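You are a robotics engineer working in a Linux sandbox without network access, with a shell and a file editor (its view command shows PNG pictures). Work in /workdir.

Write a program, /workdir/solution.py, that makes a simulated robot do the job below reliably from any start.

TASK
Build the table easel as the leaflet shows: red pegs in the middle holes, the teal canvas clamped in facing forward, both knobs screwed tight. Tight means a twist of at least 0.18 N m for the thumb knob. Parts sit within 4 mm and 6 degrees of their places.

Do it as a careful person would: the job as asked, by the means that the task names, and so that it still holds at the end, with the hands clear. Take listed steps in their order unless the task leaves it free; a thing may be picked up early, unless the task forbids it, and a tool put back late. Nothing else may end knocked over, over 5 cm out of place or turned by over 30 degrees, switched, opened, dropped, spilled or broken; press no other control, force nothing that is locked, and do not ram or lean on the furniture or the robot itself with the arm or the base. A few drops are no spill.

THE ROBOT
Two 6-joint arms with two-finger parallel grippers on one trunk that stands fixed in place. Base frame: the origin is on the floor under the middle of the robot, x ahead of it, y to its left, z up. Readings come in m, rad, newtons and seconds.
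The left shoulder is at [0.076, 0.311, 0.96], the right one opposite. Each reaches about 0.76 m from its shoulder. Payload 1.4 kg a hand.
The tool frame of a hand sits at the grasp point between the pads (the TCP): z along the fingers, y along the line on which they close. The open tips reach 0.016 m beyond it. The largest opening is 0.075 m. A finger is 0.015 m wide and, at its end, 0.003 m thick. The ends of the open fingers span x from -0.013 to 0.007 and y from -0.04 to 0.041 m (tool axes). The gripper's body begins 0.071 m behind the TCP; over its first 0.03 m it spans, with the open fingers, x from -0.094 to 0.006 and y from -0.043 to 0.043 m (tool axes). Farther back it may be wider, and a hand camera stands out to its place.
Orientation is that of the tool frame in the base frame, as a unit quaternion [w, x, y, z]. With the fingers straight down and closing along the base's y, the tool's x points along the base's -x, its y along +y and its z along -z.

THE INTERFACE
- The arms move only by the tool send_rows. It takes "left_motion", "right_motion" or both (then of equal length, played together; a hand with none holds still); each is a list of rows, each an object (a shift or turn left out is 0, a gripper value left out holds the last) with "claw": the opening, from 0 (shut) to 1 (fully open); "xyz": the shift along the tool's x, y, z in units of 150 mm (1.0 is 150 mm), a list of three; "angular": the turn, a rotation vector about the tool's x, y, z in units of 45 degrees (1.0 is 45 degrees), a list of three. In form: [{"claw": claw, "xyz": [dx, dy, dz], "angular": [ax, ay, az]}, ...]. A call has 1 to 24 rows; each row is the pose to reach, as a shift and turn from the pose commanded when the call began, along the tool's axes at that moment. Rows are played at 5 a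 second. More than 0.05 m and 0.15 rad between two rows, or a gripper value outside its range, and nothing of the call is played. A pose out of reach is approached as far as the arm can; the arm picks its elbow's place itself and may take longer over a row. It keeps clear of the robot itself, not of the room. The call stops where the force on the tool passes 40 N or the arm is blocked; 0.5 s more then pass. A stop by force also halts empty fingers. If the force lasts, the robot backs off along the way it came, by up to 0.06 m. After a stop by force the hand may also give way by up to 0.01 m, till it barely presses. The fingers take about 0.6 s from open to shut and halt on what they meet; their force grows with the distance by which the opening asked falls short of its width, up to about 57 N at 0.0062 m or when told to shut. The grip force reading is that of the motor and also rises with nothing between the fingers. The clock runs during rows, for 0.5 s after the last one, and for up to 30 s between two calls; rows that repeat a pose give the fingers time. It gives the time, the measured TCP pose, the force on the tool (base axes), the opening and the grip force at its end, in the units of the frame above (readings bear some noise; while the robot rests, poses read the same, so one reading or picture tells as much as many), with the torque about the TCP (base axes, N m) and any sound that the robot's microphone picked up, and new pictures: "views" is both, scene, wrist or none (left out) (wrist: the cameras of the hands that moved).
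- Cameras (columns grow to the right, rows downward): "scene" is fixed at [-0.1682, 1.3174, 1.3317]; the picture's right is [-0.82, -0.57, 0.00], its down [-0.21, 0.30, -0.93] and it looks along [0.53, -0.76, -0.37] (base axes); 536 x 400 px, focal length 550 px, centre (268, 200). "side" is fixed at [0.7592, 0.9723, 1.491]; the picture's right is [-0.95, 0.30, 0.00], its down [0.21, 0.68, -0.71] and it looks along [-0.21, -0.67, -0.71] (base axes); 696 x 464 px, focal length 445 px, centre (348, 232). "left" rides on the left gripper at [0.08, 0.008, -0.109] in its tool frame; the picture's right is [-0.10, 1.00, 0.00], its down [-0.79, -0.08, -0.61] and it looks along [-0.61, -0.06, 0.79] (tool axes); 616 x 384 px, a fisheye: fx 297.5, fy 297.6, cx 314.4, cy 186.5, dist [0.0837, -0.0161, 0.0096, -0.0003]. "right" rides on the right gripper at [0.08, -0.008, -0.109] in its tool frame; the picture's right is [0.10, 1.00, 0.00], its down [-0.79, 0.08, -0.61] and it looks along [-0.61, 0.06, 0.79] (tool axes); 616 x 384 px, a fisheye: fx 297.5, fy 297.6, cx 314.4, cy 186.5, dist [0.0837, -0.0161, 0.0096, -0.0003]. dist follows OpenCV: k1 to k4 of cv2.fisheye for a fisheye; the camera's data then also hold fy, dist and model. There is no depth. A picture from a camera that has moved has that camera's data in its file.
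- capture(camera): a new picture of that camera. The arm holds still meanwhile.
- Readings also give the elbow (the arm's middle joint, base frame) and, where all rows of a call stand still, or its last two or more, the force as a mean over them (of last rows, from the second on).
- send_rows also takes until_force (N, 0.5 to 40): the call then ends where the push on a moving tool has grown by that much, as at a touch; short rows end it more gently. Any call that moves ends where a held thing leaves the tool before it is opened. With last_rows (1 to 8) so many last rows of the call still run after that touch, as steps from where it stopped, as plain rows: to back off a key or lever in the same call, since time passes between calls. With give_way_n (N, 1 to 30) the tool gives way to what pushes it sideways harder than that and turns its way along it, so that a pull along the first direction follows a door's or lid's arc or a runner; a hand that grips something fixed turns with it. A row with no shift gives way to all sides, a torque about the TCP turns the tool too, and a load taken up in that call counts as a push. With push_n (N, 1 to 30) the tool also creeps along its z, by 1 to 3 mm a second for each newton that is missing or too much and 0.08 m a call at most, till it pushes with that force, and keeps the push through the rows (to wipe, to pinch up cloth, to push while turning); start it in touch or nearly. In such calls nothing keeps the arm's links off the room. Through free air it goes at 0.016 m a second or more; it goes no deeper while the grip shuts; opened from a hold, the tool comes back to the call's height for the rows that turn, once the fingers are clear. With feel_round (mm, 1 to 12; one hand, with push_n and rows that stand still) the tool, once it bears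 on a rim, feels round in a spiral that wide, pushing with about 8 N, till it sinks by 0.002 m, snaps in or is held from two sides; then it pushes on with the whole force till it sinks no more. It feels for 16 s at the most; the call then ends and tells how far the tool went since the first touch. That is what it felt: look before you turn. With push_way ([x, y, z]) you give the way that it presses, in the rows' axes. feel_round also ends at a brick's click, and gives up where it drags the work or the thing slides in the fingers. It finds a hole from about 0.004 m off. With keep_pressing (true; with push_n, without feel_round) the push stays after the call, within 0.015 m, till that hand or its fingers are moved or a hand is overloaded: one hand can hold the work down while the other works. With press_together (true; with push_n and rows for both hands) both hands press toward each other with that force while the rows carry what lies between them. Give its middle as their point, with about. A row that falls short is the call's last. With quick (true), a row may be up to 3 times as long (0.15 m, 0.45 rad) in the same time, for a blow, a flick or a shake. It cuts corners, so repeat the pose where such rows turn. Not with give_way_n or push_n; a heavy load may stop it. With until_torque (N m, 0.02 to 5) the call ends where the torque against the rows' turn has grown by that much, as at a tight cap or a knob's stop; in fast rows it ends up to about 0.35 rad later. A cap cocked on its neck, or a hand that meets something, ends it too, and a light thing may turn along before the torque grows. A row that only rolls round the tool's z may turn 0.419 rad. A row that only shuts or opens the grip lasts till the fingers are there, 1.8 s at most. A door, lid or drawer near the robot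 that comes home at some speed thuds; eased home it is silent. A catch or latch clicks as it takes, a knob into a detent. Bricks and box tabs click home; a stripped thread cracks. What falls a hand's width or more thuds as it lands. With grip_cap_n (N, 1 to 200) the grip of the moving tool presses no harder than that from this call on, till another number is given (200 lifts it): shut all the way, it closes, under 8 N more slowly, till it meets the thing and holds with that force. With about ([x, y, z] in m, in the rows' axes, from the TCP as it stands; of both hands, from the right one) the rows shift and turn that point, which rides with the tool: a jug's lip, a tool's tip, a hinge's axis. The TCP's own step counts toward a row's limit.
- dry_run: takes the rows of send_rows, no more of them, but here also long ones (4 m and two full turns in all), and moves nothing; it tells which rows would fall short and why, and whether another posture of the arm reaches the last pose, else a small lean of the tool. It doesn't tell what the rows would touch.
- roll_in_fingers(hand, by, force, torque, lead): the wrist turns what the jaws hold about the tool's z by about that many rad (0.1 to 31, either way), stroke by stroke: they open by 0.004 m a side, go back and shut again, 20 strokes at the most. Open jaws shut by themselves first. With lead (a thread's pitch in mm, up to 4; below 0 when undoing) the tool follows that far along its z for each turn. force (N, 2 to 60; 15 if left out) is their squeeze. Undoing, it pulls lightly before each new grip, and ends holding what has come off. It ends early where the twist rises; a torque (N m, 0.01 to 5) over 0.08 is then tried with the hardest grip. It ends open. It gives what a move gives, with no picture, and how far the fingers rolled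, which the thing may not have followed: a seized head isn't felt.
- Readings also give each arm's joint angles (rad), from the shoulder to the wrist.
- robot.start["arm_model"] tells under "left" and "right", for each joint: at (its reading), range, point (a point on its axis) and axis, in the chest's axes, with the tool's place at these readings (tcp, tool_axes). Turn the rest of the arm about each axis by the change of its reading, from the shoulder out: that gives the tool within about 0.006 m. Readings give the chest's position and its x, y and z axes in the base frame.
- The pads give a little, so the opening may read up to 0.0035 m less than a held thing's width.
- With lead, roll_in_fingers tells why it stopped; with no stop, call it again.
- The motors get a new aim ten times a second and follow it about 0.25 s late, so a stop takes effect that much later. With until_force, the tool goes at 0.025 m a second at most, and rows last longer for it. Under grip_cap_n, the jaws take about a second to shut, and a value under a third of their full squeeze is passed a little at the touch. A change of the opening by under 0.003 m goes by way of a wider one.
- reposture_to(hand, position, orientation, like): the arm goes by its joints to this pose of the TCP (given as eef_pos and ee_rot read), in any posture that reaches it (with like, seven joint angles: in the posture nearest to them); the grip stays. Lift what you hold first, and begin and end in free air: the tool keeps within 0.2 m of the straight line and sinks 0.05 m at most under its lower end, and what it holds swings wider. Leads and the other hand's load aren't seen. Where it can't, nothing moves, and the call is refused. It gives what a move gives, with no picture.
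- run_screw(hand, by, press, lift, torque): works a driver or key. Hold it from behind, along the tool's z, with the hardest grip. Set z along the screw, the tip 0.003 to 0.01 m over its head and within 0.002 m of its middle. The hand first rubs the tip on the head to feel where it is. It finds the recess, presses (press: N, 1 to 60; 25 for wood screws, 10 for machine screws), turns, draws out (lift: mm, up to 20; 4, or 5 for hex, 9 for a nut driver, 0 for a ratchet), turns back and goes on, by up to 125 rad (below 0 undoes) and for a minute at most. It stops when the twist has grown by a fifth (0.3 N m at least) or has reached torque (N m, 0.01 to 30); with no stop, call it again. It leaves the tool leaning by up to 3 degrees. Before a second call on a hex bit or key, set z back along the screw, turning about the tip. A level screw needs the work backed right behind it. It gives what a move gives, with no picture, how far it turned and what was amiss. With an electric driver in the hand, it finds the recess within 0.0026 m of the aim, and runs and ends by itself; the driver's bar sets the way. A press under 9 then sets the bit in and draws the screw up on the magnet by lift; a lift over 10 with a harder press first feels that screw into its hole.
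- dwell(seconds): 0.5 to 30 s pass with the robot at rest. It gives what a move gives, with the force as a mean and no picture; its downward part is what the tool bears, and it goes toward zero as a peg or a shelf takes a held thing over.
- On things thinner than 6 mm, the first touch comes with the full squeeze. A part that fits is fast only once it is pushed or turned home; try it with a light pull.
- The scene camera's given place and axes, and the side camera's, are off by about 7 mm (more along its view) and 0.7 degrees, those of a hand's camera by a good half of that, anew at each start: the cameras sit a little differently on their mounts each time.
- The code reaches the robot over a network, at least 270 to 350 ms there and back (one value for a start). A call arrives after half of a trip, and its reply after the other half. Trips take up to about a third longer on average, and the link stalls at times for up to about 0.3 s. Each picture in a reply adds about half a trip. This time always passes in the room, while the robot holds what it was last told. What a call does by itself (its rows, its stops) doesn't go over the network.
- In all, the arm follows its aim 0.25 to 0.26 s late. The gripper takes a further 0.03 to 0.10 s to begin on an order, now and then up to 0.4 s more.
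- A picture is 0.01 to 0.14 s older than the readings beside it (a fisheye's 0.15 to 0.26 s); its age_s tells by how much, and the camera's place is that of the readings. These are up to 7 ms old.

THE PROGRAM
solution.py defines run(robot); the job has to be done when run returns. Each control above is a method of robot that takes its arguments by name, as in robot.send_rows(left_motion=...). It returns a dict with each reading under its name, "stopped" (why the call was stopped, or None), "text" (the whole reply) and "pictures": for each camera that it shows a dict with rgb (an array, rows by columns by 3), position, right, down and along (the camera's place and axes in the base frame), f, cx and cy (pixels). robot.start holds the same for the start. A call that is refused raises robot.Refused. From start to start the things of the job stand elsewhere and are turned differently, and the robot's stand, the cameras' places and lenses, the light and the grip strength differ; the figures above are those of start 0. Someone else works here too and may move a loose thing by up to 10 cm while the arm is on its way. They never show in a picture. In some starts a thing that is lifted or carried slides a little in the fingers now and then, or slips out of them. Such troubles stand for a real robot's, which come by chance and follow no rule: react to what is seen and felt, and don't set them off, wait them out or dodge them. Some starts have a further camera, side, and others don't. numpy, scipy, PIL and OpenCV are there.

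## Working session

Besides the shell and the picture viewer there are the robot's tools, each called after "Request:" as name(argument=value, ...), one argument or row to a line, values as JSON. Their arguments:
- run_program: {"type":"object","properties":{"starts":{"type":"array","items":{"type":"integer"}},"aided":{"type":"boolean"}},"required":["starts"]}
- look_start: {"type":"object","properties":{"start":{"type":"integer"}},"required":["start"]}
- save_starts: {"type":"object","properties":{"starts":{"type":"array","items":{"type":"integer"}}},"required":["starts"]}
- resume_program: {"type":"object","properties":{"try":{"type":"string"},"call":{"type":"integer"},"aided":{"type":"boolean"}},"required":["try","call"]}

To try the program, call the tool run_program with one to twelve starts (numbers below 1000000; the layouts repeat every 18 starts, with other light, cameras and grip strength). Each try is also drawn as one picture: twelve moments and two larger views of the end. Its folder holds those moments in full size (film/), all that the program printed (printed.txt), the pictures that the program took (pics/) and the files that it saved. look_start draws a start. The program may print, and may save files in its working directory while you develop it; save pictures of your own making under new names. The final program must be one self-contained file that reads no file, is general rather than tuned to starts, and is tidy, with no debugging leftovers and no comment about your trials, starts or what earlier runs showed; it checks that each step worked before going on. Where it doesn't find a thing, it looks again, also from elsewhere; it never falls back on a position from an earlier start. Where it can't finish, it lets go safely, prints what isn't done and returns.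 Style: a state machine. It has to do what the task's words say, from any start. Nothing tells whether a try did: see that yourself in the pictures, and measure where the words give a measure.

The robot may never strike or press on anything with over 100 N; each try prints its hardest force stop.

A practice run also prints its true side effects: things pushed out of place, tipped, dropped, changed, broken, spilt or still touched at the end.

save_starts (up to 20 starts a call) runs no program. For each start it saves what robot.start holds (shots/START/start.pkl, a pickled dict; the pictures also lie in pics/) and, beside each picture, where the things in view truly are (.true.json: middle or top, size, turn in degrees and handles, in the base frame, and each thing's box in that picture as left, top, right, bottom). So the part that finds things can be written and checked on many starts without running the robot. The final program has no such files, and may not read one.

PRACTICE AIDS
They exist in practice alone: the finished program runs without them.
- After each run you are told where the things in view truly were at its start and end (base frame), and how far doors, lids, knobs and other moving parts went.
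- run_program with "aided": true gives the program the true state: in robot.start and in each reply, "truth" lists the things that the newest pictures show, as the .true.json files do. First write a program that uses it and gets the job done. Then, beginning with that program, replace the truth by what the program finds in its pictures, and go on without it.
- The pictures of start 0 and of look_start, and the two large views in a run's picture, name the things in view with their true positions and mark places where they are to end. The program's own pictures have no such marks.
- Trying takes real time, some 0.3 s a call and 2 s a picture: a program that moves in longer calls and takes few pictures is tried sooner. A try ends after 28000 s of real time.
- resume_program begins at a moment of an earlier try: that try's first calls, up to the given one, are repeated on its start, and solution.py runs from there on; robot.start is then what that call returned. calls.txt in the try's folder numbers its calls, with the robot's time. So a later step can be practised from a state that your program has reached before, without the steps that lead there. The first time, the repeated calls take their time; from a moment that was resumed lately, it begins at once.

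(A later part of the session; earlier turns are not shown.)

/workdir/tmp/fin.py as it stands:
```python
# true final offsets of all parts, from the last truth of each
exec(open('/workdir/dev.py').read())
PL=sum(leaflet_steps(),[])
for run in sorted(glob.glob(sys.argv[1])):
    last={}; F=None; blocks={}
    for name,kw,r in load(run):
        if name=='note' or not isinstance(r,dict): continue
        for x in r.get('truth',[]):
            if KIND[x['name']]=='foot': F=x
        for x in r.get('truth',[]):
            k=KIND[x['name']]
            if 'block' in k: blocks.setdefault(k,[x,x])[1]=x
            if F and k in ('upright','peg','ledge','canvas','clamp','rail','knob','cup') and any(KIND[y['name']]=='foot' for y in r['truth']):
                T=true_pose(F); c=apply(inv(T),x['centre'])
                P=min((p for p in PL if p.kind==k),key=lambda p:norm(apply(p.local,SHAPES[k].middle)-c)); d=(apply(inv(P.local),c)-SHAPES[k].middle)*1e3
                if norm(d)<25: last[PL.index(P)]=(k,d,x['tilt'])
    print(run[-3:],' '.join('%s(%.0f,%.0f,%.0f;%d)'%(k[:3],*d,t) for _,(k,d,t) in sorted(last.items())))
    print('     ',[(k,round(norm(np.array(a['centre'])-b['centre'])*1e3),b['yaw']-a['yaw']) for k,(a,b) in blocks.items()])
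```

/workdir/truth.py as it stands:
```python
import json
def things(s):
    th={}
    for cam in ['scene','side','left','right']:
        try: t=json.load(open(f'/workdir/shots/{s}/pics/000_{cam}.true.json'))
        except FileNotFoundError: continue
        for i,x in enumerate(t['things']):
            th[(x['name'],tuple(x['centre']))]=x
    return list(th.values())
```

Request:
run_program(
  starts=[175,176,178,181,182,185,187,188,189,190,191,192],
  aided=true,
)

```text
start 175: the program ran to its end; ended at 989 s after 383 calls; force stops 0; side effects: easel peg block was pushed out of place; picture: runs/027_start175/film.png
truly, at the start (base frame, m): easel foot middle [0.505, 0.132, 0.769], turned -75.0 degrees; easel upright middle [0.481, 0.308, 0.747], turned -93.0 degrees; stop peg middle [0.53, -0.17, 0.747], turned 43.0 degrees; palette cup middle [0.487, -0.319, 0.754], turned 166.0 degrees; easel upright middle [0.509, 0.367, 0.747], turned -89.0 degrees; stop peg middle [0.735, -0.366, 0.747], turned 160.0 degrees; palette cup middle [0.418, -0.241, 0.754], turned 67.0 degrees; easel ledge middle [0.501, 0.47, 0.75], turned -161.0 degrees; teal canvas middle [0.615, -0.118, 0.797], turned -90.0 degrees; canvas clamp middle [0.704, -0.035, 0.748], turned 106.0 degrees; head rail middle [0.49, -0.067, 0.746], turned -29.0 degrees; thumb knob middle [0.691, -0.179, 0.75], turned -40.0 degrees; thumb knob middle [0.346, -0.146, 0.75], turned 30.0 degrees; peg block middle [0.562, -0.275, 0.753], turned -90.0 degrees; canvas block middle [0.615, -0.118, 0.753], turned -90.0 degrees
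truly, at the end (base frame, m): easel foot middle [0.505, 0.132, 0.769], turned -75.0 degrees; easel upright middle [0.499, 0.182, 0.888], turned -75.0 degrees; stop peg middle [0.53, -0.17, 0.747], turned 43.0 degrees; palette cup middle [0.481, -0.323, 0.754], turned 170.0 degrees; easel upright middle [0.48, -0.25, 0.75], turned -57.0 degrees; stop peg middle [0.71, -0.42, 0.747], turned 159.0 degrees; palette cup middle [0.417, -0.242, 0.754], turned 67.0 degrees; easel ledge middle [0.501, 0.47, 0.75], turned -161.0 degrees; teal canvas middle [0.615, -0.118, 0.797], turned -90.0 degrees; canvas clamp middle [0.692, 0.064, 0.748], turned 124.0 degrees; head rail middle [0.49, -0.067, 0.746], turned -29.0 degrees; thumb knob middle [0.691, -0.179, 0.75], turned -40.0 degrees; thumb knob middle [0.346, -0.146, 0.75], turned 30.0 degrees
T56 upright Trouble: the jaws are empty: the upright has slipped out
T238 upright Trouble: the upright is not where it was
T249 upright Trouble: the upright is not where it was
T265 upright Trouble: the upright is not where it was
T282 upright Trouble: the upright should hold the jaws 20 mm apart, but they shut to 13 mm
T299 upright Trouble: the upright should hold the jaws 20 mm apart, but they shut to 14 mm
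T311 upright Trouble: the upright is not where it was
T324 upright Trouble: the upright is not where it was
T343 upright Trouble: the upright should hold the jaws 20 mm apart, but they shut to 14 mm
T364 upright Trouble: the upright should hold the jaws 20 mm apart, but they shut to 13 mm
end: t 989 done 1 of 12 cpu 141 rss 379

start 176: the program ran to its end; ended at 2732 s after 1147 calls; force stops 2, the hardest at 42 N; side effects: none; picture: runs/027_start176/film.png
truly, at the start (base frame, m): easel foot middle [0.538, 0.236, 0.769], turned -178.0 degrees; easel upright middle [0.531, 0.405, 0.747], turned -84.0 degrees; stop peg middle [0.474, -0.128, 0.764], turned -94.0 degrees; palette cup middle [0.396, -0.179, 0.754], turned 16.0 degrees; easel upright middle [0.544, 0.456, 0.747], turned -90.0 degrees; stop peg middle [0.641, -0.199, 0.747], turned 112.0 degrees; palette cup middle [0.615, -0.077, 0.754], turned -168.0 degrees; easel ledge middle [0.538, 0.558, 0.75], turned 165.0 degrees; teal canvas middle [0.756, 0.113, 0.797], turned -103.0 degrees; canvas clamp middle [0.45, 0.059, 0.749], turned 29.0 degrees; head rail middle [0.492, -0.043, 0.746], turned 0.0 degrees; thumb knob middle [0.416, -0.12, 0.75], turned -162.0 degrees; thumb knob middle [0.602, -0.011, 0.75], turned -7.0 degrees; peg block middle [0.472, -0.152, 0.753], turned -94.0 degrees
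truly, at the end (base frame, m): easel foot middle [0.518, 0.141, 0.769], turned -98.0 degrees; easel upright middle [0.518, 0.09, 0.888], turned -98.0 degrees; palette cup middle [0.516, 0.249, 0.85], turned 7.0 degrees; easel upright middle [0.532, 0.189, 0.888], turned -98.0 degrees; stop peg middle [0.499, 0.093, 0.827], turned -108.0 degrees; palette cup middle [0.486, 0.039, 0.85], turned -101.0 degrees; easel ledge middle [0.501, 0.143, 0.845], turned -98.0 degrees; teal canvas middle [0.512, 0.142, 0.899], turned -98.0 degrees; canvas clamp middle [0.53, 0.139, 0.951], turned -98.0 degrees; head rail middle [0.551, 0.136, 1.003], turned 82.0 degrees; thumb knob middle [0.561, 0.185, 1.018], turned -48.0 degrees; thumb knob middle [0.547, 0.086, 1.018], turned 113.0 degrees
T141 upright Trouble: the upright stays 22 mm beside its way in
T142 upright Trouble: the upright cannot go into its place as it is held
T171 upright Trouble: the fingers stop 8 mm from their place on the upright
T175 upright Trouble: the upright has been moved
T178 upright Stopped: stopped in row 3 (left hand): the force on the tool passed its limit at 42 N (the readings are from after the stop)
T319 peg Trouble: the peg has been moved
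T325 peg Trouble: the peg has been moved
end: t 2732 done 12 of 12 cpu 174 rss 332

start 178: the program ran to its end; ended at 2150 s after 936 calls; force stops 0; side effects: none; picture: runs/027_start178/film.png
truly, at the start (base frame, m): easel foot middle [0.499, 0.296, 0.769], turned 94.0 degrees; easel upright middle [0.448, 0.467, 0.747], turned -90.0 degrees; stop peg middle [0.465, -0.037, 0.747], turned -71.0 degrees; palette cup middle [0.385, -0.15, 0.754], turned -1.0 degrees; easel upright middle [0.444, 0.506, 0.747], turned -90.0 degrees; palette cup middle [0.62, -0.207, 0.754], turned -109.0 degrees; easel ledge middle [0.41, 0.567, 0.75], turned -2.0 degrees; teal canvas middle [0.571, 0.044, 0.797], turned -89.0 degrees; canvas clamp middle [0.36, 0.089, 0.748], turned -40.0 degrees; head rail middle [0.355, -0.02, 0.746], turned 0.0 degrees; thumb knob middle [0.739, 0.071, 0.75], turned 157.0 degrees; thumb knob middle [0.498, 0.02, 0.75], turned 160.0 degrees; canvas block middle [0.571, 0.044, 0.753], turned -89.0 degrees; peg block middle [0.512, -0.125, 0.753], turned -90.0 degrees
truly, at the end (base frame, m): easel foot middle [0.409, 0.222, 0.769], turned 27.0 degrees; easel upright middle [0.361, 0.206, 0.888], turned -153.0 degrees; stop peg middle [0.37, 0.188, 0.827], turned 2.0 degrees; palette cup middle [0.511, 0.256, 0.85], turned 13.0 degrees; easel upright middle [0.45, 0.251, 0.888], turned -153.0 degrees; palette cup middle [0.321, 0.159, 0.85], turned -67.0 degrees; easel ledge middle [0.416, 0.207, 0.845], turned 27.0 degrees; teal canvas middle [0.412, 0.217, 0.899], turned 27.0 degrees; canvas clamp middle [0.403, 0.234, 0.951], turned 27.0 degrees; head rail middle [0.394, 0.253, 1.003], turned 27.0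 degrees; thumb knob middle [0.437, 0.277, 1.019], turned -145.0 degrees; thumb knob middle [0.348, 0.232, 1.019], turned -165.0 degrees
T28 upright Trouble: the upright has been moved
T333 ledge Stopped: the arm fell short of its way
end: t 2150 done 12 of 12 cpu 171 rss 350

start 181: the program ran to its end; ended at 2119 s after 917 calls; force stops 0; side effects: easel peg0 is still touched; picture: runs/027_start181/film.png
truly, at the start (base frame, m): easel foot middle [0.544, 0.16, 0.769], turned 94.0 degrees; easel upright middle [0.497, 0.352, 0.747], turned -88.0 degrees; stop peg middle [0.57, -0.119, 0.747], turned 8.0 degrees; palette cup middle [0.539, -0.05, 0.754], turned -16.0 degrees; easel upright middle [0.464, 0.412, 0.747], turned -82.0 degrees; stop peg middle [0.466, -0.279, 0.747], turned -116.0 degrees; palette cup middle [0.751, -0.244, 0.754], turned 152.0 degrees; easel ledge middle [0.497, 0.498, 0.75], turned 4.0 degrees; teal canvas middle [0.653, -0.084, 0.797], turned -85.0 degrees; canvas clamp middle [0.434, -0.092, 0.748], turned 49.0 degrees; head rail middle [0.329, -0.069, 0.746], turned -78.0 degrees; thumb knob middle [0.371, 0.091, 0.75], turned 146.0 degrees; thumb knob middle [0.5, -0.229, 0.75], turned 122.0 degrees; peg block middle [0.562, -0.225, 0.753], turned -90.0 degrees; canvas block middle [0.653, -0.084, 0.753], turned -85.0 degrees
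truly, at the end (base frame, m): easel foot middle [0.514, 0.164, 0.769], turned 106.0 degrees; easel upright middle [0.369, 0.294, 0.75], turned 14.0 degrees; stop peg middle [0.521, 0.231, 0.834], turned 50.0 degrees; palette cup middle [0.539, -0.05, 0.754], turned -16.0 degrees; easel upright middle [0.521, 0.114, 0.888], turned -74.0 degrees; stop peg middle [0.466, -0.279, 0.747], turned -116.0 degrees; palette cup middle [0.751, -0.244, 0.754], turned 152.0 degrees; easel ledge middle [0.497, 0.498, 0.75], turned 4.0 degrees; teal canvas middle [0.653, -0.084, 0.797], turned -85.0 degrees; canvas clamp middle [0.434, -0.092, 0.748], turned 49.0 degrees; head rail middle [0.329, -0.069, 0.746], turned -78.0 degrees; thumb knob middle [0.371, 0.091, 0.75], turned 146.0 degrees; thumb knob middle [0.5, -0.229, 0.75], turned 122.0 degrees; easel leaflet middle [0.774, 0.465, 0.873], turned -90.0 degrees; canvas block middle [0.653, -0.084, 0.753], turned -85.0 degrees
T63 upright Trouble: the upright has been moved
T282 peg Trouble: the foot is not where it was
T297 peg Trouble: the foot is not where it was
T446 peg Trouble: the peg does not go into its place
T546 peg Trouble: the peg does not go into its place
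T685 peg Trouble: the peg does not go into its place
T686 peg Trouble: the peg cannot go into its place as it is held
T760 peg Trouble: the peg meets nothing at its place
T777 peg Trouble: the peg stays 20 mm beside its way in
T803 peg Trouble: the peg cannot go into its place as it is held
T803 peg Trouble: the peg cannot go into its place as it is held
T840 peg Trouble: the peg meets nothing at its place
T859 peg Trouble: the peg meets nothing at its place
T895 peg Trouble: the peg meets nothing at its place
T917 peg Trouble: the peg meets nothing at its place
end: t 2119 done 2 of 12 cpu 162 rss 336

start 182: the program ran to its end; ended at 2805 s after 1178 calls; force stops 0; side effects: none; picture: runs/027_start182/film.png
truly, at the start (base frame, m): easel foot middle [0.575, 0.154, 0.769], turned -88.0 degrees; easel upright middle [0.515, 0.347, 0.747], turned -82.0 degrees; stop peg middle [0.58, -0.092, 0.747], turned 128.0 degrees; palette cup middle [0.418, 0.068, 0.754], turned -4.0 degrees; easel upright middle [0.531, 0.407, 0.747], turned -91.0 degrees; stop peg middle [0.695, -0.219, 0.747], turned -95.0 degrees; palette cup middle [0.544, -0.299, 0.754], turned 88.0 degrees; easel ledge middle [0.51, 0.466, 0.75], turned -1.0 degrees; teal canvas middle [0.664, -0.068, 0.797], turned -89.0 degrees; canvas clamp middle [0.404, 0.191, 0.748], turned -110.0 degrees; head rail middle [0.467, -0.076, 0.746], turned -41.0 degrees; thumb knob middle [0.488, -0.248, 0.75], turned 5.0 degrees; thumb knob middle [0.73, -0.102, 0.75], turned 158.0 degrees; peg block middle [0.612, -0.225, 0.753], turned -90.0 degrees
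truly, at the end (base frame, m): easel foot middle [0.508, 0.29, 0.769], turned -25.0 degrees; easel upright middle [0.557, 0.276, 0.888], turned -25.0 degrees; stop peg middle [0.545, 0.25, 0.827], turned -34.0 degrees; palette cup middle [0.418, 0.068, 0.754], turned -4.0 degrees; easel upright middle [0.467, 0.318, 0.888], turned -25.0 degrees; palette cup middle [0.544, -0.299, 0.754], turned 88.0 degrees; easel ledge middle [0.502, 0.274, 0.843], turned -25.0 degrees; teal canvas middle [0.506, 0.284, 0.897], turned -25.0 degrees; canvas clamp middle [0.514, 0.301, 0.949], turned -25.0 degrees; head rail middle [0.523, 0.32, 1.003], turned -25.0 degrees; thumb knob middle [0.597, 0.548, 0.754], turned -173.0 degrees; thumb knob middle [0.685, -0.293, 0.75], turned 129.0 degrees
T622 knob Trouble: the jaws are empty: the knob has slipped out
T643 knob Trouble: the knob does not sit in the fingers as it should
T673 knob Trouble: the knob does not sit in the fingers as it should
T783 knob Trouble: the knob does not go into its place
T861 knob Trouble: the knob does not go into its place
T968 knob Trouble: the knob does not go into its place
T1053 knob Trouble: the knob does not go into its place
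T1134 knob Trouble: the knob is not where it was
T1164 knob Trouble: the knob is nowhere to be seen
T1168 knob Trouble: the knob is not where it was
T1177 knob Trouble: the knob is not where it was
end: t 2804 done 8 of 12 cpu 197 rss 346

start 185: the program ran to its end; ended at 2368 s after 1035 calls; force stops 0; side effects: none; picture: runs/027_start185/film.png
truly, at the start (base frame, m): easel foot middle [0.511, 0.158, 0.769], turned -88.0 degrees; easel upright middle [0.474, 0.339, 0.747], turned -97.0 degrees; stop peg middle [0.534, -0.037, 0.747], turned 66.0 degrees; palette cup middle [0.429, -0.203, 0.754], turned 31.0 degrees; easel upright middle [0.47, 0.418, 0.747], turned -96.0 degrees; stop peg middle [0.62, -0.239, 0.747], turned 166.0 degrees; palette cup middle [0.614, -0.312, 0.754], turned -18.0 degrees; easel ledge middle [0.47, 0.512, 0.75], turned -7.0 degrees; teal canvas middle [0.664, -0.067, 0.797], turned -112.0 degrees; canvas clamp middle [0.416, -0.015, 0.749], turned -11.0 degrees; head rail middle [0.514, -0.116, 0.746], turned 175.0 degrees; thumb knob middle [0.391, -0.113, 0.75], turned -3.0 degrees; thumb knob middle [0.351, -0.165, 0.75], turned -51.0 degrees; peg block middle [0.562, -0.225, 0.753], turned -90.0 degrees; canvas block middle [0.664, -0.067, 0.753], turned -112.0 degrees
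truly, at the end (base frame, m): easel foot middle [0.451, 0.1, 0.769], turned -147.0 degrees; easel upright middle [0.496, 0.121, 0.888], turned -147.0 degrees; stop peg middle [0.485, 0.138, 0.827], turned -139.0 degrees; palette cup middle [0.53, 0.173, 0.85], turned 4.0 degrees; easel upright middle [0.414, 0.067, 0.888], turned -146.0 degrees; stop peg middle [0.402, 0.083, 0.827], turned -173.0 degrees; palette cup middle [0.352, 0.056, 0.85], turned -14.0 degrees; easel ledge middle [0.441, 0.114, 0.845], turned -147.0 degrees; teal canvas middle [0.447, 0.106, 0.899], turned -147.0 degrees; canvas clamp middle [0.458, 0.09, 0.951], turned -146.0 degrees; head rail middle [0.47, 0.073, 1.003], turned -147.0 degrees; thumb knob middle [0.512, 0.097, 1.018], turned 20.0 degrees; thumb knob middle [0.43, 0.043, 1.018], turned 40.0 degrees
T214 ledge Trouble: no hand can bring the ledge to its place
T278 ledge Trouble: the ledge has been moved
T336 canvas Trouble: the canvas cannot go into its place as it is held
T336 canvas Trouble: the canvas cannot go into its place as it is held
T336 canvas Trouble: the canvas cannot go into its place as it is held
T336 canvas Trouble: the canvas cannot go into its place as it is held
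end: t 2368 done 12 of 12 cpu 187 rss 309

start 187: the program ran to its end; ended at 2622 s after 1137 calls; force stops 0; side effects: none; picture: runs/027_start187/film.png
truly, at the start (base frame, m): easel foot middle [0.551, 0.231, 0.769], turned -88.0 degrees; easel upright middle [0.518, 0.41, 0.747], turned -93.0 degrees; stop peg middle [0.49, -0.225, 0.747], turned 61.0 degrees; palette cup middle [0.632, 0.017, 0.754], turned 143.0 degrees; easel upright middle [0.541, 0.466, 0.747], turned -91.0 degrees; stop peg middle [0.717, -0.195, 0.747], turned 2.0 degrees; palette cup middle [0.584, -0.274, 0.754], turned 101.0 degrees; easel ledge middle [0.521, 0.542, 0.75], turned -5.0 degrees; teal canvas middle [0.767, 0.116, 0.797], turned -102.0 degrees; canvas clamp middle [0.457, 0.032, 0.748], turned 2.0 degrees; head rail middle [0.506, -0.066, 0.746], turned -172.0 degrees; thumb knob middle [0.396, 0.117, 0.75], turned -61.0 degrees; thumb knob middle [0.462, -0.133, 0.75], turned 55.0 degrees
truly, at the end (base frame, m): easel foot middle [0.52, 0.141, 0.769], turned -99.0 degrees; easel upright middle [0.535, 0.189, 0.888], turned -99.0 degrees; stop peg middle [0.516, 0.192, 0.827], turned 55.0 degrees; palette cup middle [0.488, 0.038, 0.85], turned -164.0 degrees; easel upright middle [0.52, 0.091, 0.888], turned -99.0 degrees; stop peg middle [0.501, 0.094, 0.827], turned -125.0 degrees; palette cup middle [0.52, 0.248, 0.85], turned 106.0 degrees; easel ledge middle [0.504, 0.143, 0.845], turned -99.0 degrees; teal canvas middle [0.514, 0.141, 0.899], turned -99.0 degrees; canvas clamp middle [0.533, 0.139, 0.951], turned -99.0 degrees; head rail middle [0.554, 0.136, 1.003], turned -99.0 degrees; thumb knob middle [0.549,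 0.087, 1.018], turned 54.0 degrees; thumb knob middle [0.564, 0.185, 1.019], turned 170.0 degrees
T187 peg Trouble: the peg has been moved
end: t 2622 done 12 of 12 cpu 151 rss 323

start 188: the program ran to its end; ended at 2006 s after 866 calls; force stops 0; side effects: none; picture: runs/027_start188/film.png
truly, at the start (base frame, m): easel foot middle [0.422, 0.328, 0.769], turned -110.0 degrees; easel upright middle [0.415, 0.509, 0.747], turned -88.0 degrees; stop peg middle [0.659, 0.172, 0.747], turned -33.0 degrees; palette cup middle [0.694, -0.017, 0.754], turned -8.0 degrees; easel upright middle [0.444, 0.556, 0.747], turned -90.0 degrees; stop peg middle [0.581, -0.083, 0.747], turned -116.0 degrees; palette cup middle [0.38, -0.064, 0.754], turned 149.0 degrees; easel ledge middle [0.414, 0.677, 0.75], turned -151.0 degrees; teal canvas middle [0.565, 0.082, 0.797], turned -90.0 degrees; canvas clamp middle [0.401, 0.103, 0.748], turned -173.0 degrees; head rail middle [0.436, 0.022, 0.746], turned 18.0 degrees; thumb knob middle [0.294, 0.124, 0.75], turned 40.0 degrees; thumb knob middle [0.317, -0.033, 0.75], turned -81.0 degrees; peg block middle [0.512, -0.075, 0.753], turned -90.0 degrees; canvas block middle [0.565, 0.082, 0.753], turned -90.0 degrees
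truly, at the end (base frame, m): easel foot middle [0.411, 0.299, 0.769], turned -139.0 degrees; easel upright middle [0.453, 0.326, 0.888], turned -139.0 degrees; stop peg middle [0.365, 0.275, 0.827], turned -164.0 degrees; palette cup middle [0.319, 0.242, 0.85], turned 32.0 degrees; easel upright middle [0.378, 0.261, 0.888], turned -139.0 degrees; palette cup middle [0.478, 0.38, 0.85], turned 55.0 degrees; easel ledge middle [0.399, 0.311, 0.845], turned -139.0 degrees; teal canvas middle [0.405, 0.304, 0.899], turned -139.0 degrees; canvas clamp middle [0.418, 0.29, 0.951], turned -139.0 degrees; head rail middle [0.433, 0.274, 1.003], turned 41.0 degrees; thumb knob middle [0.396, 0.239, 1.019], turned 92.0 degrees; thumb knob middle [0.471, 0.305, 1.019], turned 4.0 degrees
end: t 2006 done 12 of 12 cpu 129 rss 353

start 189: the program ran to its end; ended at 2829 s after 1235 calls; force stops 0; side effects: none; picture: runs/027_start189/film.png
truly, at the start (base frame, m): easel foot middle [0.531, 0.166, 0.769], turned -81.0 degrees; easel upright middle [0.543, 0.355, 0.747], turned -88.0 degrees; stop peg middle [0.507, -0.145, 0.747], turned 89.0 degrees; palette cup middle [0.424, -0.167, 0.754], turned -118.0 degrees; easel upright middle [0.554, 0.438, 0.747], turned -91.0 degrees; stop peg middle [0.501, -0.277, 0.747], turned -90.0 degrees; palette cup middle [0.725, -0.262, 0.754], turned 57.0 degrees; easel ledge middle [0.541, 0.555, 0.75], turned 15.0 degrees; teal canvas middle [0.636, -0.075, 0.797], turned -96.0 degrees; canvas clamp middle [0.474, -0.047, 0.749], turned -5.0 degrees; head rail middle [0.461, -0.106, 0.746], turned 0.0 degrees; thumb knob middle [0.563, -0.288, 0.75], turned -9.0 degrees; thumb knob middle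 [0.725, 0.026, 0.75], turned -164.0 degrees; canvas block middle [0.636, -0.075, 0.753], turned -96.0 degrees
truly, at the end (base frame, m): easel foot middle [0.472, 0.133, 0.769], turned -97.0 degrees; easel upright middle [0.485, 0.182, 0.888], turned -97.0 degrees; stop peg middle [0.454, 0.085, 0.827], turned -104.0 degrees; palette cup middle [0.467, 0.24, 0.85], turned -124.0 degrees; easel upright middle [0.473, 0.083, 0.888], turned -97.0 degrees; stop peg middle [0.464, 0.184, 0.827], turned -90.0 degrees; palette cup middle [0.442, 0.029, 0.85], turned 65.0 degrees; easel ledge middle [0.455, 0.135, 0.845], turned -97.0 degrees; teal canvas middle [0.465, 0.135, 0.899], turned -97.0 degrees; canvas clamp middle [0.484, 0.131, 0.951], turned -97.0 degrees; head rail middle [0.505, 0.13, 1.003], turned 83.0 degrees; thumb knob middle [0.501, 0.079, 1.019], turned 18.0 degrees; thumb knob middle [0.514, 0.179, 1.019], turned -116.0 degrees
T336 ledge Trouble: no hand can bring the ledge to its place
T427 ledge Stopped: the arm fell short of its way
end: t 2829 done 12 of 12 cpu 207 rss 335

start 190: the program ran to its end; ended at 802 s after 344 calls; force stops 0; side effects: easel canvas is still touched; picture: runs/027_start190/film.png
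truly, at the start (base frame, m): easel foot middle [0.529, 0.32, 0.769], turned -100.0 degrees; easel upright middle [0.477, 0.499, 0.747], turned -87.0 degrees; stop peg middle [0.491, -0.034, 0.747], turned -61.0 degrees; palette cup middle [0.685, 0.135, 0.754], turned 105.0 degrees; easel upright middle [0.468, 0.579, 0.747], turned -86.0 degrees; stop peg middle [0.369, -0.067, 0.747], turned -52.0 degrees; palette cup middle [0.529, 0.096, 0.754], turned -116.0 degrees; easel ledge middle [0.457, 0.699, 0.75], turned -158.0 degrees; teal canvas middle [0.615, 0.082, 0.797], turned -90.0 degrees; canvas clamp middle [0.387, 0.09, 0.748], turned -179.0 degrees; head rail middle [0.759, -0.102, 0.746], turned -154.0 degrees; thumb knob middle [0.694, 0.031, 0.75], turned -59.0 degrees; thumb knob middle [0.438, -0.044, 0.75], turned -27.0 degrees; canvas block middle [0.615, 0.082, 0.753], turned -90.0 degrees
truly, at the end (base frame, m): easel foot middle [0.431, 0.244, 0.769], turned -160.0 degrees; easel upright middle [0.481, 0.254, 0.888], turned -160.0 degrees; stop peg middle [0.474, 0.272, 0.827], turned -153.0 degrees; palette cup middle [0.685, 0.135, 0.754], turned 105.0 degrees; easel upright middle [0.388, 0.22, 0.888], turned -160.0 degrees; stop peg middle [0.38, 0.238, 0.827], turned 178.0 degrees; palette cup middle [0.529, 0.096, 0.754], turned -116.0 degrees; easel ledge middle [0.426, 0.259, 0.845], turned -160.0 degrees; teal canvas middle [0.245, -0.593, 1.008], turned 123.0 degrees; canvas clamp middle [0.388, 0.086, 0.749], turned -177.0 degrees; head rail middle [0.73, -0.117, 0.746], turned -155.0 degrees; thumb knob middle [0.694, 0.031, 0.75], turned -59.0 degrees; thumb knob middle [0.438, -0.044, 0.75], turned -27.0 degrees
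T336 canvas Trouble: the canvas stays 15 mm beside its way in
T338 canvas Trouble: the canvas cannot go into its place as it is held
T339 canvas Trouble: the canvas cannot go into its place as it is held
T340 canvas Trouble: the canvas cannot go into its place as it is held
T340 canvas Trouble: there is no spot on the table for the canvas
T340 canvas Trouble: there is no spot on the table for the canvas
T340 canvas Trouble: there is no spot on the table for the canvas
T340 canvas Trouble: there is no spot on the table for the canvas
T340 canvas Trouble: there is no spot on the table for the canvas
T340 canvas Trouble: there is no spot on the table for the canvas
T340 canvas Trouble: there is no spot on the table for the canvas
T340 canvas Trouble: there is no spot on the table for the canvas
T340 canvas Trouble: there is no spot on the table for the canvas
end: t 802 done 5 of 12 cpu 92 rss 337

start 191: the program ran to its end; ended at 2321 s after 1017 calls; force stops 0; side effects: none; picture: runs/027_start191/film.png
truly, at the start (base frame, m): easel foot middle [0.522, 0.256, 0.769], turned -174.0 degrees; easel upright middle [0.479, 0.406, 0.747], turned -91.0 degrees; stop peg middle [0.539, -0.129, 0.764], turned 15.0 degrees; palette cup middle [0.389, -0.198, 0.754], turned -30.0 degrees; easel upright middle [0.477, 0.463, 0.747], turned -93.0 degrees; stop peg middle [0.68, -0.282, 0.747], turned 25.0 degrees; palette cup middle [0.7, -0.174, 0.754], turned 164.0 degrees; easel ledge middle [0.489, 0.573, 0.75], turned 158.0 degrees; teal canvas middle [0.622, 0.014, 0.797], turned -90.0 degrees; canvas clamp middle [0.506, 0.028, 0.748], turned 112.0 degrees; head rail middle [0.718, -0.05, 0.746], turned -80.0 degrees; thumb knob middle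 [0.387, 0.048, 0.75], turned 88.0 degrees; thumb knob middle [0.393, -0.071, 0.75], turned 109.0 degrees; canvas block middle [0.622, 0.014, 0.753], turned -90.0 degrees
truly, at the end (base frame, m): easel foot middle [0.447, 0.219, 0.769], turned -144.0 degrees; easel upright middle [0.491, 0.242, 0.888], turned -144.0 degrees; stop peg middle [0.48, 0.258, 0.827], turned -150.0 degrees; palette cup middle [0.524, 0.295, 0.85], turned -129.0 degrees; easel upright middle [0.411, 0.184, 0.888], turned -144.0 degrees; stop peg middle [0.399, 0.2, 0.827], turned -171.0 degrees; palette cup middle [0.352, 0.171, 0.85], turned -161.0 degrees; easel ledge middle [0.437, 0.233, 0.845], turned -144.0 degrees; teal canvas middle [0.442, 0.224, 0.899], turned -144.0 degrees; canvas clamp middle [0.454, 0.209, 0.951], turned -144.0 degrees; head rail middle [0.466, 0.192, 1.003], turned -145.0 degrees; thumb knob middle [0.508, 0.219, 1.019], turned 126.0 degrees; thumb knob middle [0.427, 0.16, 1.019], turned 138.0 degrees
T281 ledge Trouble: the ledge cannot go into its place as it is held
T281 ledge Trouble: the ledge cannot go into its place as it is held
end: t 2321 done 12 of 12 cpu 151 rss 331

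start 192: the program ran to its end; ended at 2457 s after 1104 calls; force stops 0; side effects: none; picture: runs/027_start192/film.png
truly, at the start (base frame, m): easel foot middle [0.534, 0.143, 0.769], turned -98.0 degrees; easel upright middle [0.494, 0.308, 0.747], turned -88.0 degrees; stop peg middle [0.563, -0.04, 0.747], turned 54.0 degrees; palette cup middle [0.458, -0.353, 0.754], turned -38.0 degrees; easel upright middle [0.486, 0.378, 0.747], turned -92.0 degrees; stop peg middle [0.643, -0.294, 0.747], turned -109.0 degrees; palette cup middle [0.517, -0.157, 0.754], turned 43.0 degrees; easel ledge middle [0.502, 0.472, 0.75], turned -16.0 degrees; teal canvas middle [0.737, -0.062, 0.797], turned -102.0 degrees; canvas clamp middle [0.358, 0.094, 0.748], turned -101.0 degrees; head rail middle [0.403, -0.085, 0.746], turned -26.0 degrees; thumb knob middle [0.511, -0.016, 0.75], turned -10.0 degrees; thumb knob middle [0.674, -0.195, 0.75], turned 108.0 degrees; peg block middle [0.562, -0.275, 0.753], turned -90.0 degrees
truly, at the end (base frame, m): easel foot middle [0.471, 0.156, 0.769], turned 135.0 degrees; easel upright middle [0.501, 0.116, 0.888], turned 135.0 degrees; stop peg middle [0.444, 0.2, 0.827], turned 129.0 degrees; palette cup middle [0.559, 0.094, 0.85], turned 47.0 degrees; easel upright middle [0.431, 0.186, 0.888], turned 135.0 degrees; stop peg middle [0.515, 0.13, 0.827], turned 134.0 degrees; palette cup middle [0.407, 0.243, 0.85], turned 27.0 degrees; easel ledge middle [0.483, 0.169, 0.845], turned 135.0 degrees; teal canvas middle [0.474, 0.162, 0.899], turned 135.0 degrees; canvas clamp middle [0.463, 0.147, 0.951], turned 135.0 degrees; head rail middle [0.448, 0.132, 1.003], turned -45.0 degrees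; thumb knob middle [0.481, 0.096, 1.019], turned -32.0 degrees; thumb knob middle [0.411, 0.166, 1.019], turned 165.0 degrees
T381 clamp Trouble: the jaws are empty: the clamp has slipped out
end: t 2457 done 12 of 12 cpu 144 rss 314
```

```bash
cd /workdir && df -h . | tail -1 && cat dev.py | head -120; PYTHONPATH=$PYTHONPATH:/workdir python3 tmp/fin.py 'runs/027_*' 2>&1 | cut -c1-260
```

```text
/dev/vda        252G  9.7G   72G  12% /
# offline helpers that work with the real modules
import sys; sys.path.insert(0,'/workdir/src')
from lg import *
import glob,os
import re
for _f in sorted(glob.glob('/workdir/src/*.py')): exec(compile(re.sub(r'^from [a-z]_\w+ import \*','',open(_f).read(),flags=re.M),_f,'exec'))
from truth import things
import time
import time as _time
KIND={'easel foot':'foot','easel upright':'upright','stop peg':'peg','palette cup':'cup','easel ledge':'ledge','teal canvas':'canvas','canvas clamp':'clamp','head rail':'rail','thumb knob':'knob','peg block':'peg block','canvas block':'canvas block','easel leaflet':'leaflet'}
def true_pose(x):
    c=x['centre'];y=rad(x['yaw']);k=KIND[x['name']]
    if k=='upright': return flat(c[0],c[1],0.747,y)@turn(EX,-np.pi/2)@shift(0,0,-0.1335)
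    if k=='peg': return flat(*c,y)@turn(EX,PEGSIGN*rad(x['tilt']))@shift(0,0,0.002)
    return flat(c[0],c[1],x['foot_top_z'][0],y)
PEGSIGN=-1
def pic(p): return {**p,'rgb':img(p)[:,:,::-1]} if 'png' in p else p
def overlay(B,view,s=2,bodies=None,box=None,gamma=0.75,fingers=False,none=False):
    im=cv2.resize((255*(view.image[:,:,::-1]/255).clip(0,1)**gamma).astype(np.uint8),None,fx=s,fy=s,interpolation=cv2.INTER_CUBIC)
    C=B.camera(view); eye=C[:3,3]
    items=[(b.shape,b.pose,B.scenery(view,b)) for b in (bodies or B.bodies)]
    if none: items=[]
    if fingers: items+=[(sh,T,[]) for sh,T in B.arms[view.hand].gripper()]
    for sh,T,oth in items:
        k,P,_,_=sh.edges_seen_from(apply(inv(T),eye)); P=P[~sh.hides(apply(inv(T),eye),sh.points[k],-0.0003)]; P=apply(T,P); P=P[~hidden(eye,P,oth,0)]
        Pc=apply(inv(C),P); Pc=Pc[Pc[:,2]>0.01]
        for u in (view.project(Pc)+.5)*s-.5:
            if 0<=u[0]<im.shape[1]-1 and 0<=u[1]<im.shape[0]-1: cv2.circle(im,(int(round(u[0])),int(round(u[1]))),1 if s>2.5 else 0,(255,255,0),-1)
    if box: im=im[int(box[1]*s):int(box[3]*s),int(box[0]*s):int(box[2]*s)]
    return im
def start_belief(r):
    B=Belief({h:inv(meas(r,h))@camera_pose(r['pictures'][h]) for h in HANDS})
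    for h in HANDS: B.arms[h].q=inverse(h,meas(r,h))[0]
    return B
def view_of(B,h,p):
    a=B.arms[h]; a.__dict__.setdefault('table_colours',[]); return View(B.arms,h,pic(p))
exec(open('/workdir/exp/dev.py').read())
import functools
@functools.lru_cache(3)
def looks(run):
    """(call index, hand, picture, belief after the look)"""
    out=[]; last=None
    for name,kw,r in load(run):
        if name=='capture': last=(kw['camera'],r['pictures'][kw['camera']])
        if name=='note' and kw['what']=='state' and last: out.append((r[0],*last,r[1])); last=None
    return out
def scene_at(item):
    n,h,p,st=item; B=thaw(st); return B,view_of(B,h,p)
def film(run,calls,s=1.25,cols=2,out='tmp/a.png',box=None,raw=False):
    ims=[]
    for it in looks(run):
        if it[0] in calls:
            B,v=scene_at(it); bx=box[it[0]] if isinstance(box,dict) else box
            im=np.ascontiguousarray(overlay(B,v,s,box=bx,none=raw))
            cv2.putText(im,'%d %s'%(it[0],it[1]),(5,20),0,0.6,(0,255,255),2); ims.append(im)
    sheet(ims,cols,out)
def closeups(runs,kind,point,size=0.03,n=6,px=300,out='tmp/a.png',cols=6,cond=None,lines=True,gamma=0.75):
    """the nearest unhidden views of a point of a part, as virtual pinhole crops"""
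    C_=[]
    for run in runs:
        for it in looks(run):
            B=thaw(it[3]); a=B.arms[it[1]]; v=a.lens; C=a.tool()@a.camera_in_tool()
            for b in B.all(kind):
                P=apply(b.pose,point); c=apply(inv(C),P)
                if c[2]<0.02 or not v.inside(v.project(c),25) or hidden(C[:3,3],P[None],[(o.shape,o.pose) for o in B.bodies if o is not b],0.003)[0]: continue
                d=unit(apply(inv(b.pose),C[:3,3])-point)
                if cond and not cond(b,d): continue
                C_.append((norm(c),d,run,it,B.bodies.index(b)))
    C_.sort(key=lambda x:x[0]); ch=[]
    for c in C_:
        if all(norm(c[1]-o[1])>0.2 for o in ch): ch.append(c)
    ims=[]
    for dist,d,run,it,k in ch[:n]:
        B,v=scene_at(it); b=B.bodies[k]; C=B.camera(v); eye=C[:3,3]; P=apply(b.pose,point)
        F=frame(eye,P-eye,-b.pose[:3,2] if abs(d[2])<0.9 else b.pose[:3,1]); u=(np.arange(px)-px/2+.5)/px*size
        G=np.dstack([*np.meshgrid(u,u),np.full((px,px),dist)])
        im=sample(np.array(pic(it[2])['rgb'],np.float32),v.project(apply(inv(C)@F,G)),cv2.INTER_LANCZOS4); im=np.ascontiguousarray((255*(im[:,:,::-1]/255).clip(0,1)**gamma).astype(np.uint8))
        if lines:
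            kk,Q,_,_=b.shape.edges_seen_from(apply(inv(b.pose),eye)); Q=Q[~b.shape.hides(apply(inv(b.pose),eye),b.shape.points[kk],-0.0003)]; Q=apply(inv(F)@b.pose,Q)
            for x,y in Q[:,:2]/Q[:,2:]*dist/size*px+px/2: cv2.circle(im,(int(x),int(y)),1,(255,255,0),-1)
        cv2.putText(im,'%s %d d%.0f'%(run[5:],it[0],dist*1e3),(3,12),0,0.4,(0,255,255)); ims.append(im)
    sheet(ims,cols,out)
Arm.recent={}
def jobs(run): return [r for name,kw,r in load(run) if name=='note' and kw['what']=='job']
def job_at(run,call,state=None):
    it=[j for j in jobs(run) if j[0]==call and state in (None,j[1])][-1]; return thaw(it[2])
def job_from(B):
    J=Job.__new__(Job); J.hands=Hands.__new__(Hands); J.belief=J.hands.belief=B; J.planner=J.hands.planner=Planner(B); J.arms=J.hands.arms=B.arms
    J.steps=leaflet_steps(); J.places=sum(J.steps,[]); J.place=J.places[0]; J.count=collections.Counter(); J.shunned=[]; J.keep_out=[]; J.obstacle=None; return J
175 upr(0,1,-0;13)
      [('peg block', 45, 37.0), ('canvas block', 0, 0.0)]
176 upr(1,1,-0;13) upr(1,0,-0;13) peg(1,-0,0;80) peg(0,-0,1;80) led(0,-0,-1;10) can(-0,1,-1;13) cla(0,1,-2;13) rai(0,2,-0;13) kno(0,2,-1;13) kno(0,2,-1;13) cup(-1,-0,0;10) cup(-1,-1,-0;10)
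      [('peg block', 4, 4.0), ('canvas block', 23, -12.0)]
178 upr(-0,1,-0;12) upr(-0,1,-0;12) peg(-0,-1,1;83) peg(-0,-0,1;83) led(-1,0,-1;8) can(0,2,-1;13) cla(0,3,-1;13) rai(1,3,-0;12) kno(0,2,-0;12) kno(-0,2,-0;12) cup(-1,1,0;8) cup(0,1,0;8)
      [('canvas block', 2, 0.0), ('peg block', 0, 0.0)]
181 upr(0,0,-0;13) upr(20,14,1;156) peg(12,4,15;79)
      [('peg block', 0, 0.0), ('canvas block', 0, 0.0)]
182 upr(1,1,-0;13) upr(0,1,-0;13) peg(2,-2,10;88) peg(0,-2,9;87) led(1,0,-3;13) can(1,2,-3;13) cla(1,2,-4;13) rai(1,2,-0;13) kno(12,17,3;126)
      [('peg block', 0, 0.0), ('canvas block', 15, 9.0)]
185 upr(1,0,-0;13) upr(-1,1,-0;13) peg(1,-1,2;83) peg(0,-1,1;83) led(1,-0,-1;8) can(0,0,-1;13) cla(-0,1,-2;13) rai(-1,2,-0;13) kno(0,1,-1;13) kno(-1,2,-1;13) cup(-0,-1,-0;8) cup(1,-0,-0;8)
      [('peg block', 0, 0.0), ('canvas block', 0, 0.0)]
187 upr(0,1,-0;13) upr(-1,1,-0;13) peg(0,-0,0;83) peg(-1,-0,-0;83) led(1,1,-1;8) can(1,1,-1;13) cla(-0,2,-1;13) rai(-0,3,-0;13) kno(-0,2,-0;13) kno(-1,3,-1;13) cup(0,0,0;8) cup(1,1,0;8)
      [('peg block', 0, 0.0), ('canvas block', 31, -23.0)]
188 upr(1,1,-0;12) upr(-0,0,-0;12) peg(1,-1,3;83) peg(0,-0,1;83) led(1,-0,-1;7) can(1,-0,-1;13) cla(1,1,-2;13) rai(-0,2,-0;12) kno(1,0,-0;12) kno(1,1,-0;12) cup(2,-0,-0;7) cup(1,-1,-0;7)
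      [('peg block', 0, 0.0), ('canvas block', 1, 0.0)]
189 upr(-0,0,-0;12) upr(-0,0,-0;12) peg(0,-1,3;83) peg(-0,-0,1;83) led(0,-0,-1;8) can(-1,0,-1;13) cla(1,1,-2;13) rai(-1,2,-0;12) kno(-1,2,-0;12) kno(0,1,-0;12) cup(0,-1,-0;8) cup(1,-0,-0;8)
      [('canvas block', 1, -2.0), ('peg block', 0, 0.0)]
190 upr(-0,1,-0;13) upr(-1,1,-0;13) peg(0,-0,0;83) peg(-0,-0,0;83) led(-0,1,-1;8) can(1,-2,14;15)
      [('canvas block', 4, 0.0), ('peg block', 0, 0.0)]
191 upr(1,1,-0;12) upr(-0,1,-0;12) peg(0,-0,1;83) peg(0,-1,1;83) led(-0,-0,-1;8) can(1,0,-1;13) cla(0,1,-2;13) rai(0,2,-0;12) kno(1,1,-0;12) kno(1,1,-0;12) cup(-1,1,0;8) cup(-1,-0,0;8)
      [('canvas block', 13, -10.0), ('peg block', 0, 0.0)]
192 upr(1,0,-0;12) upr(-1,0,-0;12) peg(1,-1,1;83) peg(0,-0,1;83) led(1,-1,-1;8) can(2,1,-1;13) cla(-1,1,-2;13) rai(-1,2,-0;12) kno(1,1,-0;12) kno(-1,1,-0;12) cup(-0,-2,-0;8) cup(1,1,0;8)
      [('peg block', 0, 0.0), ('canvas block', 10, -9.0)]
```

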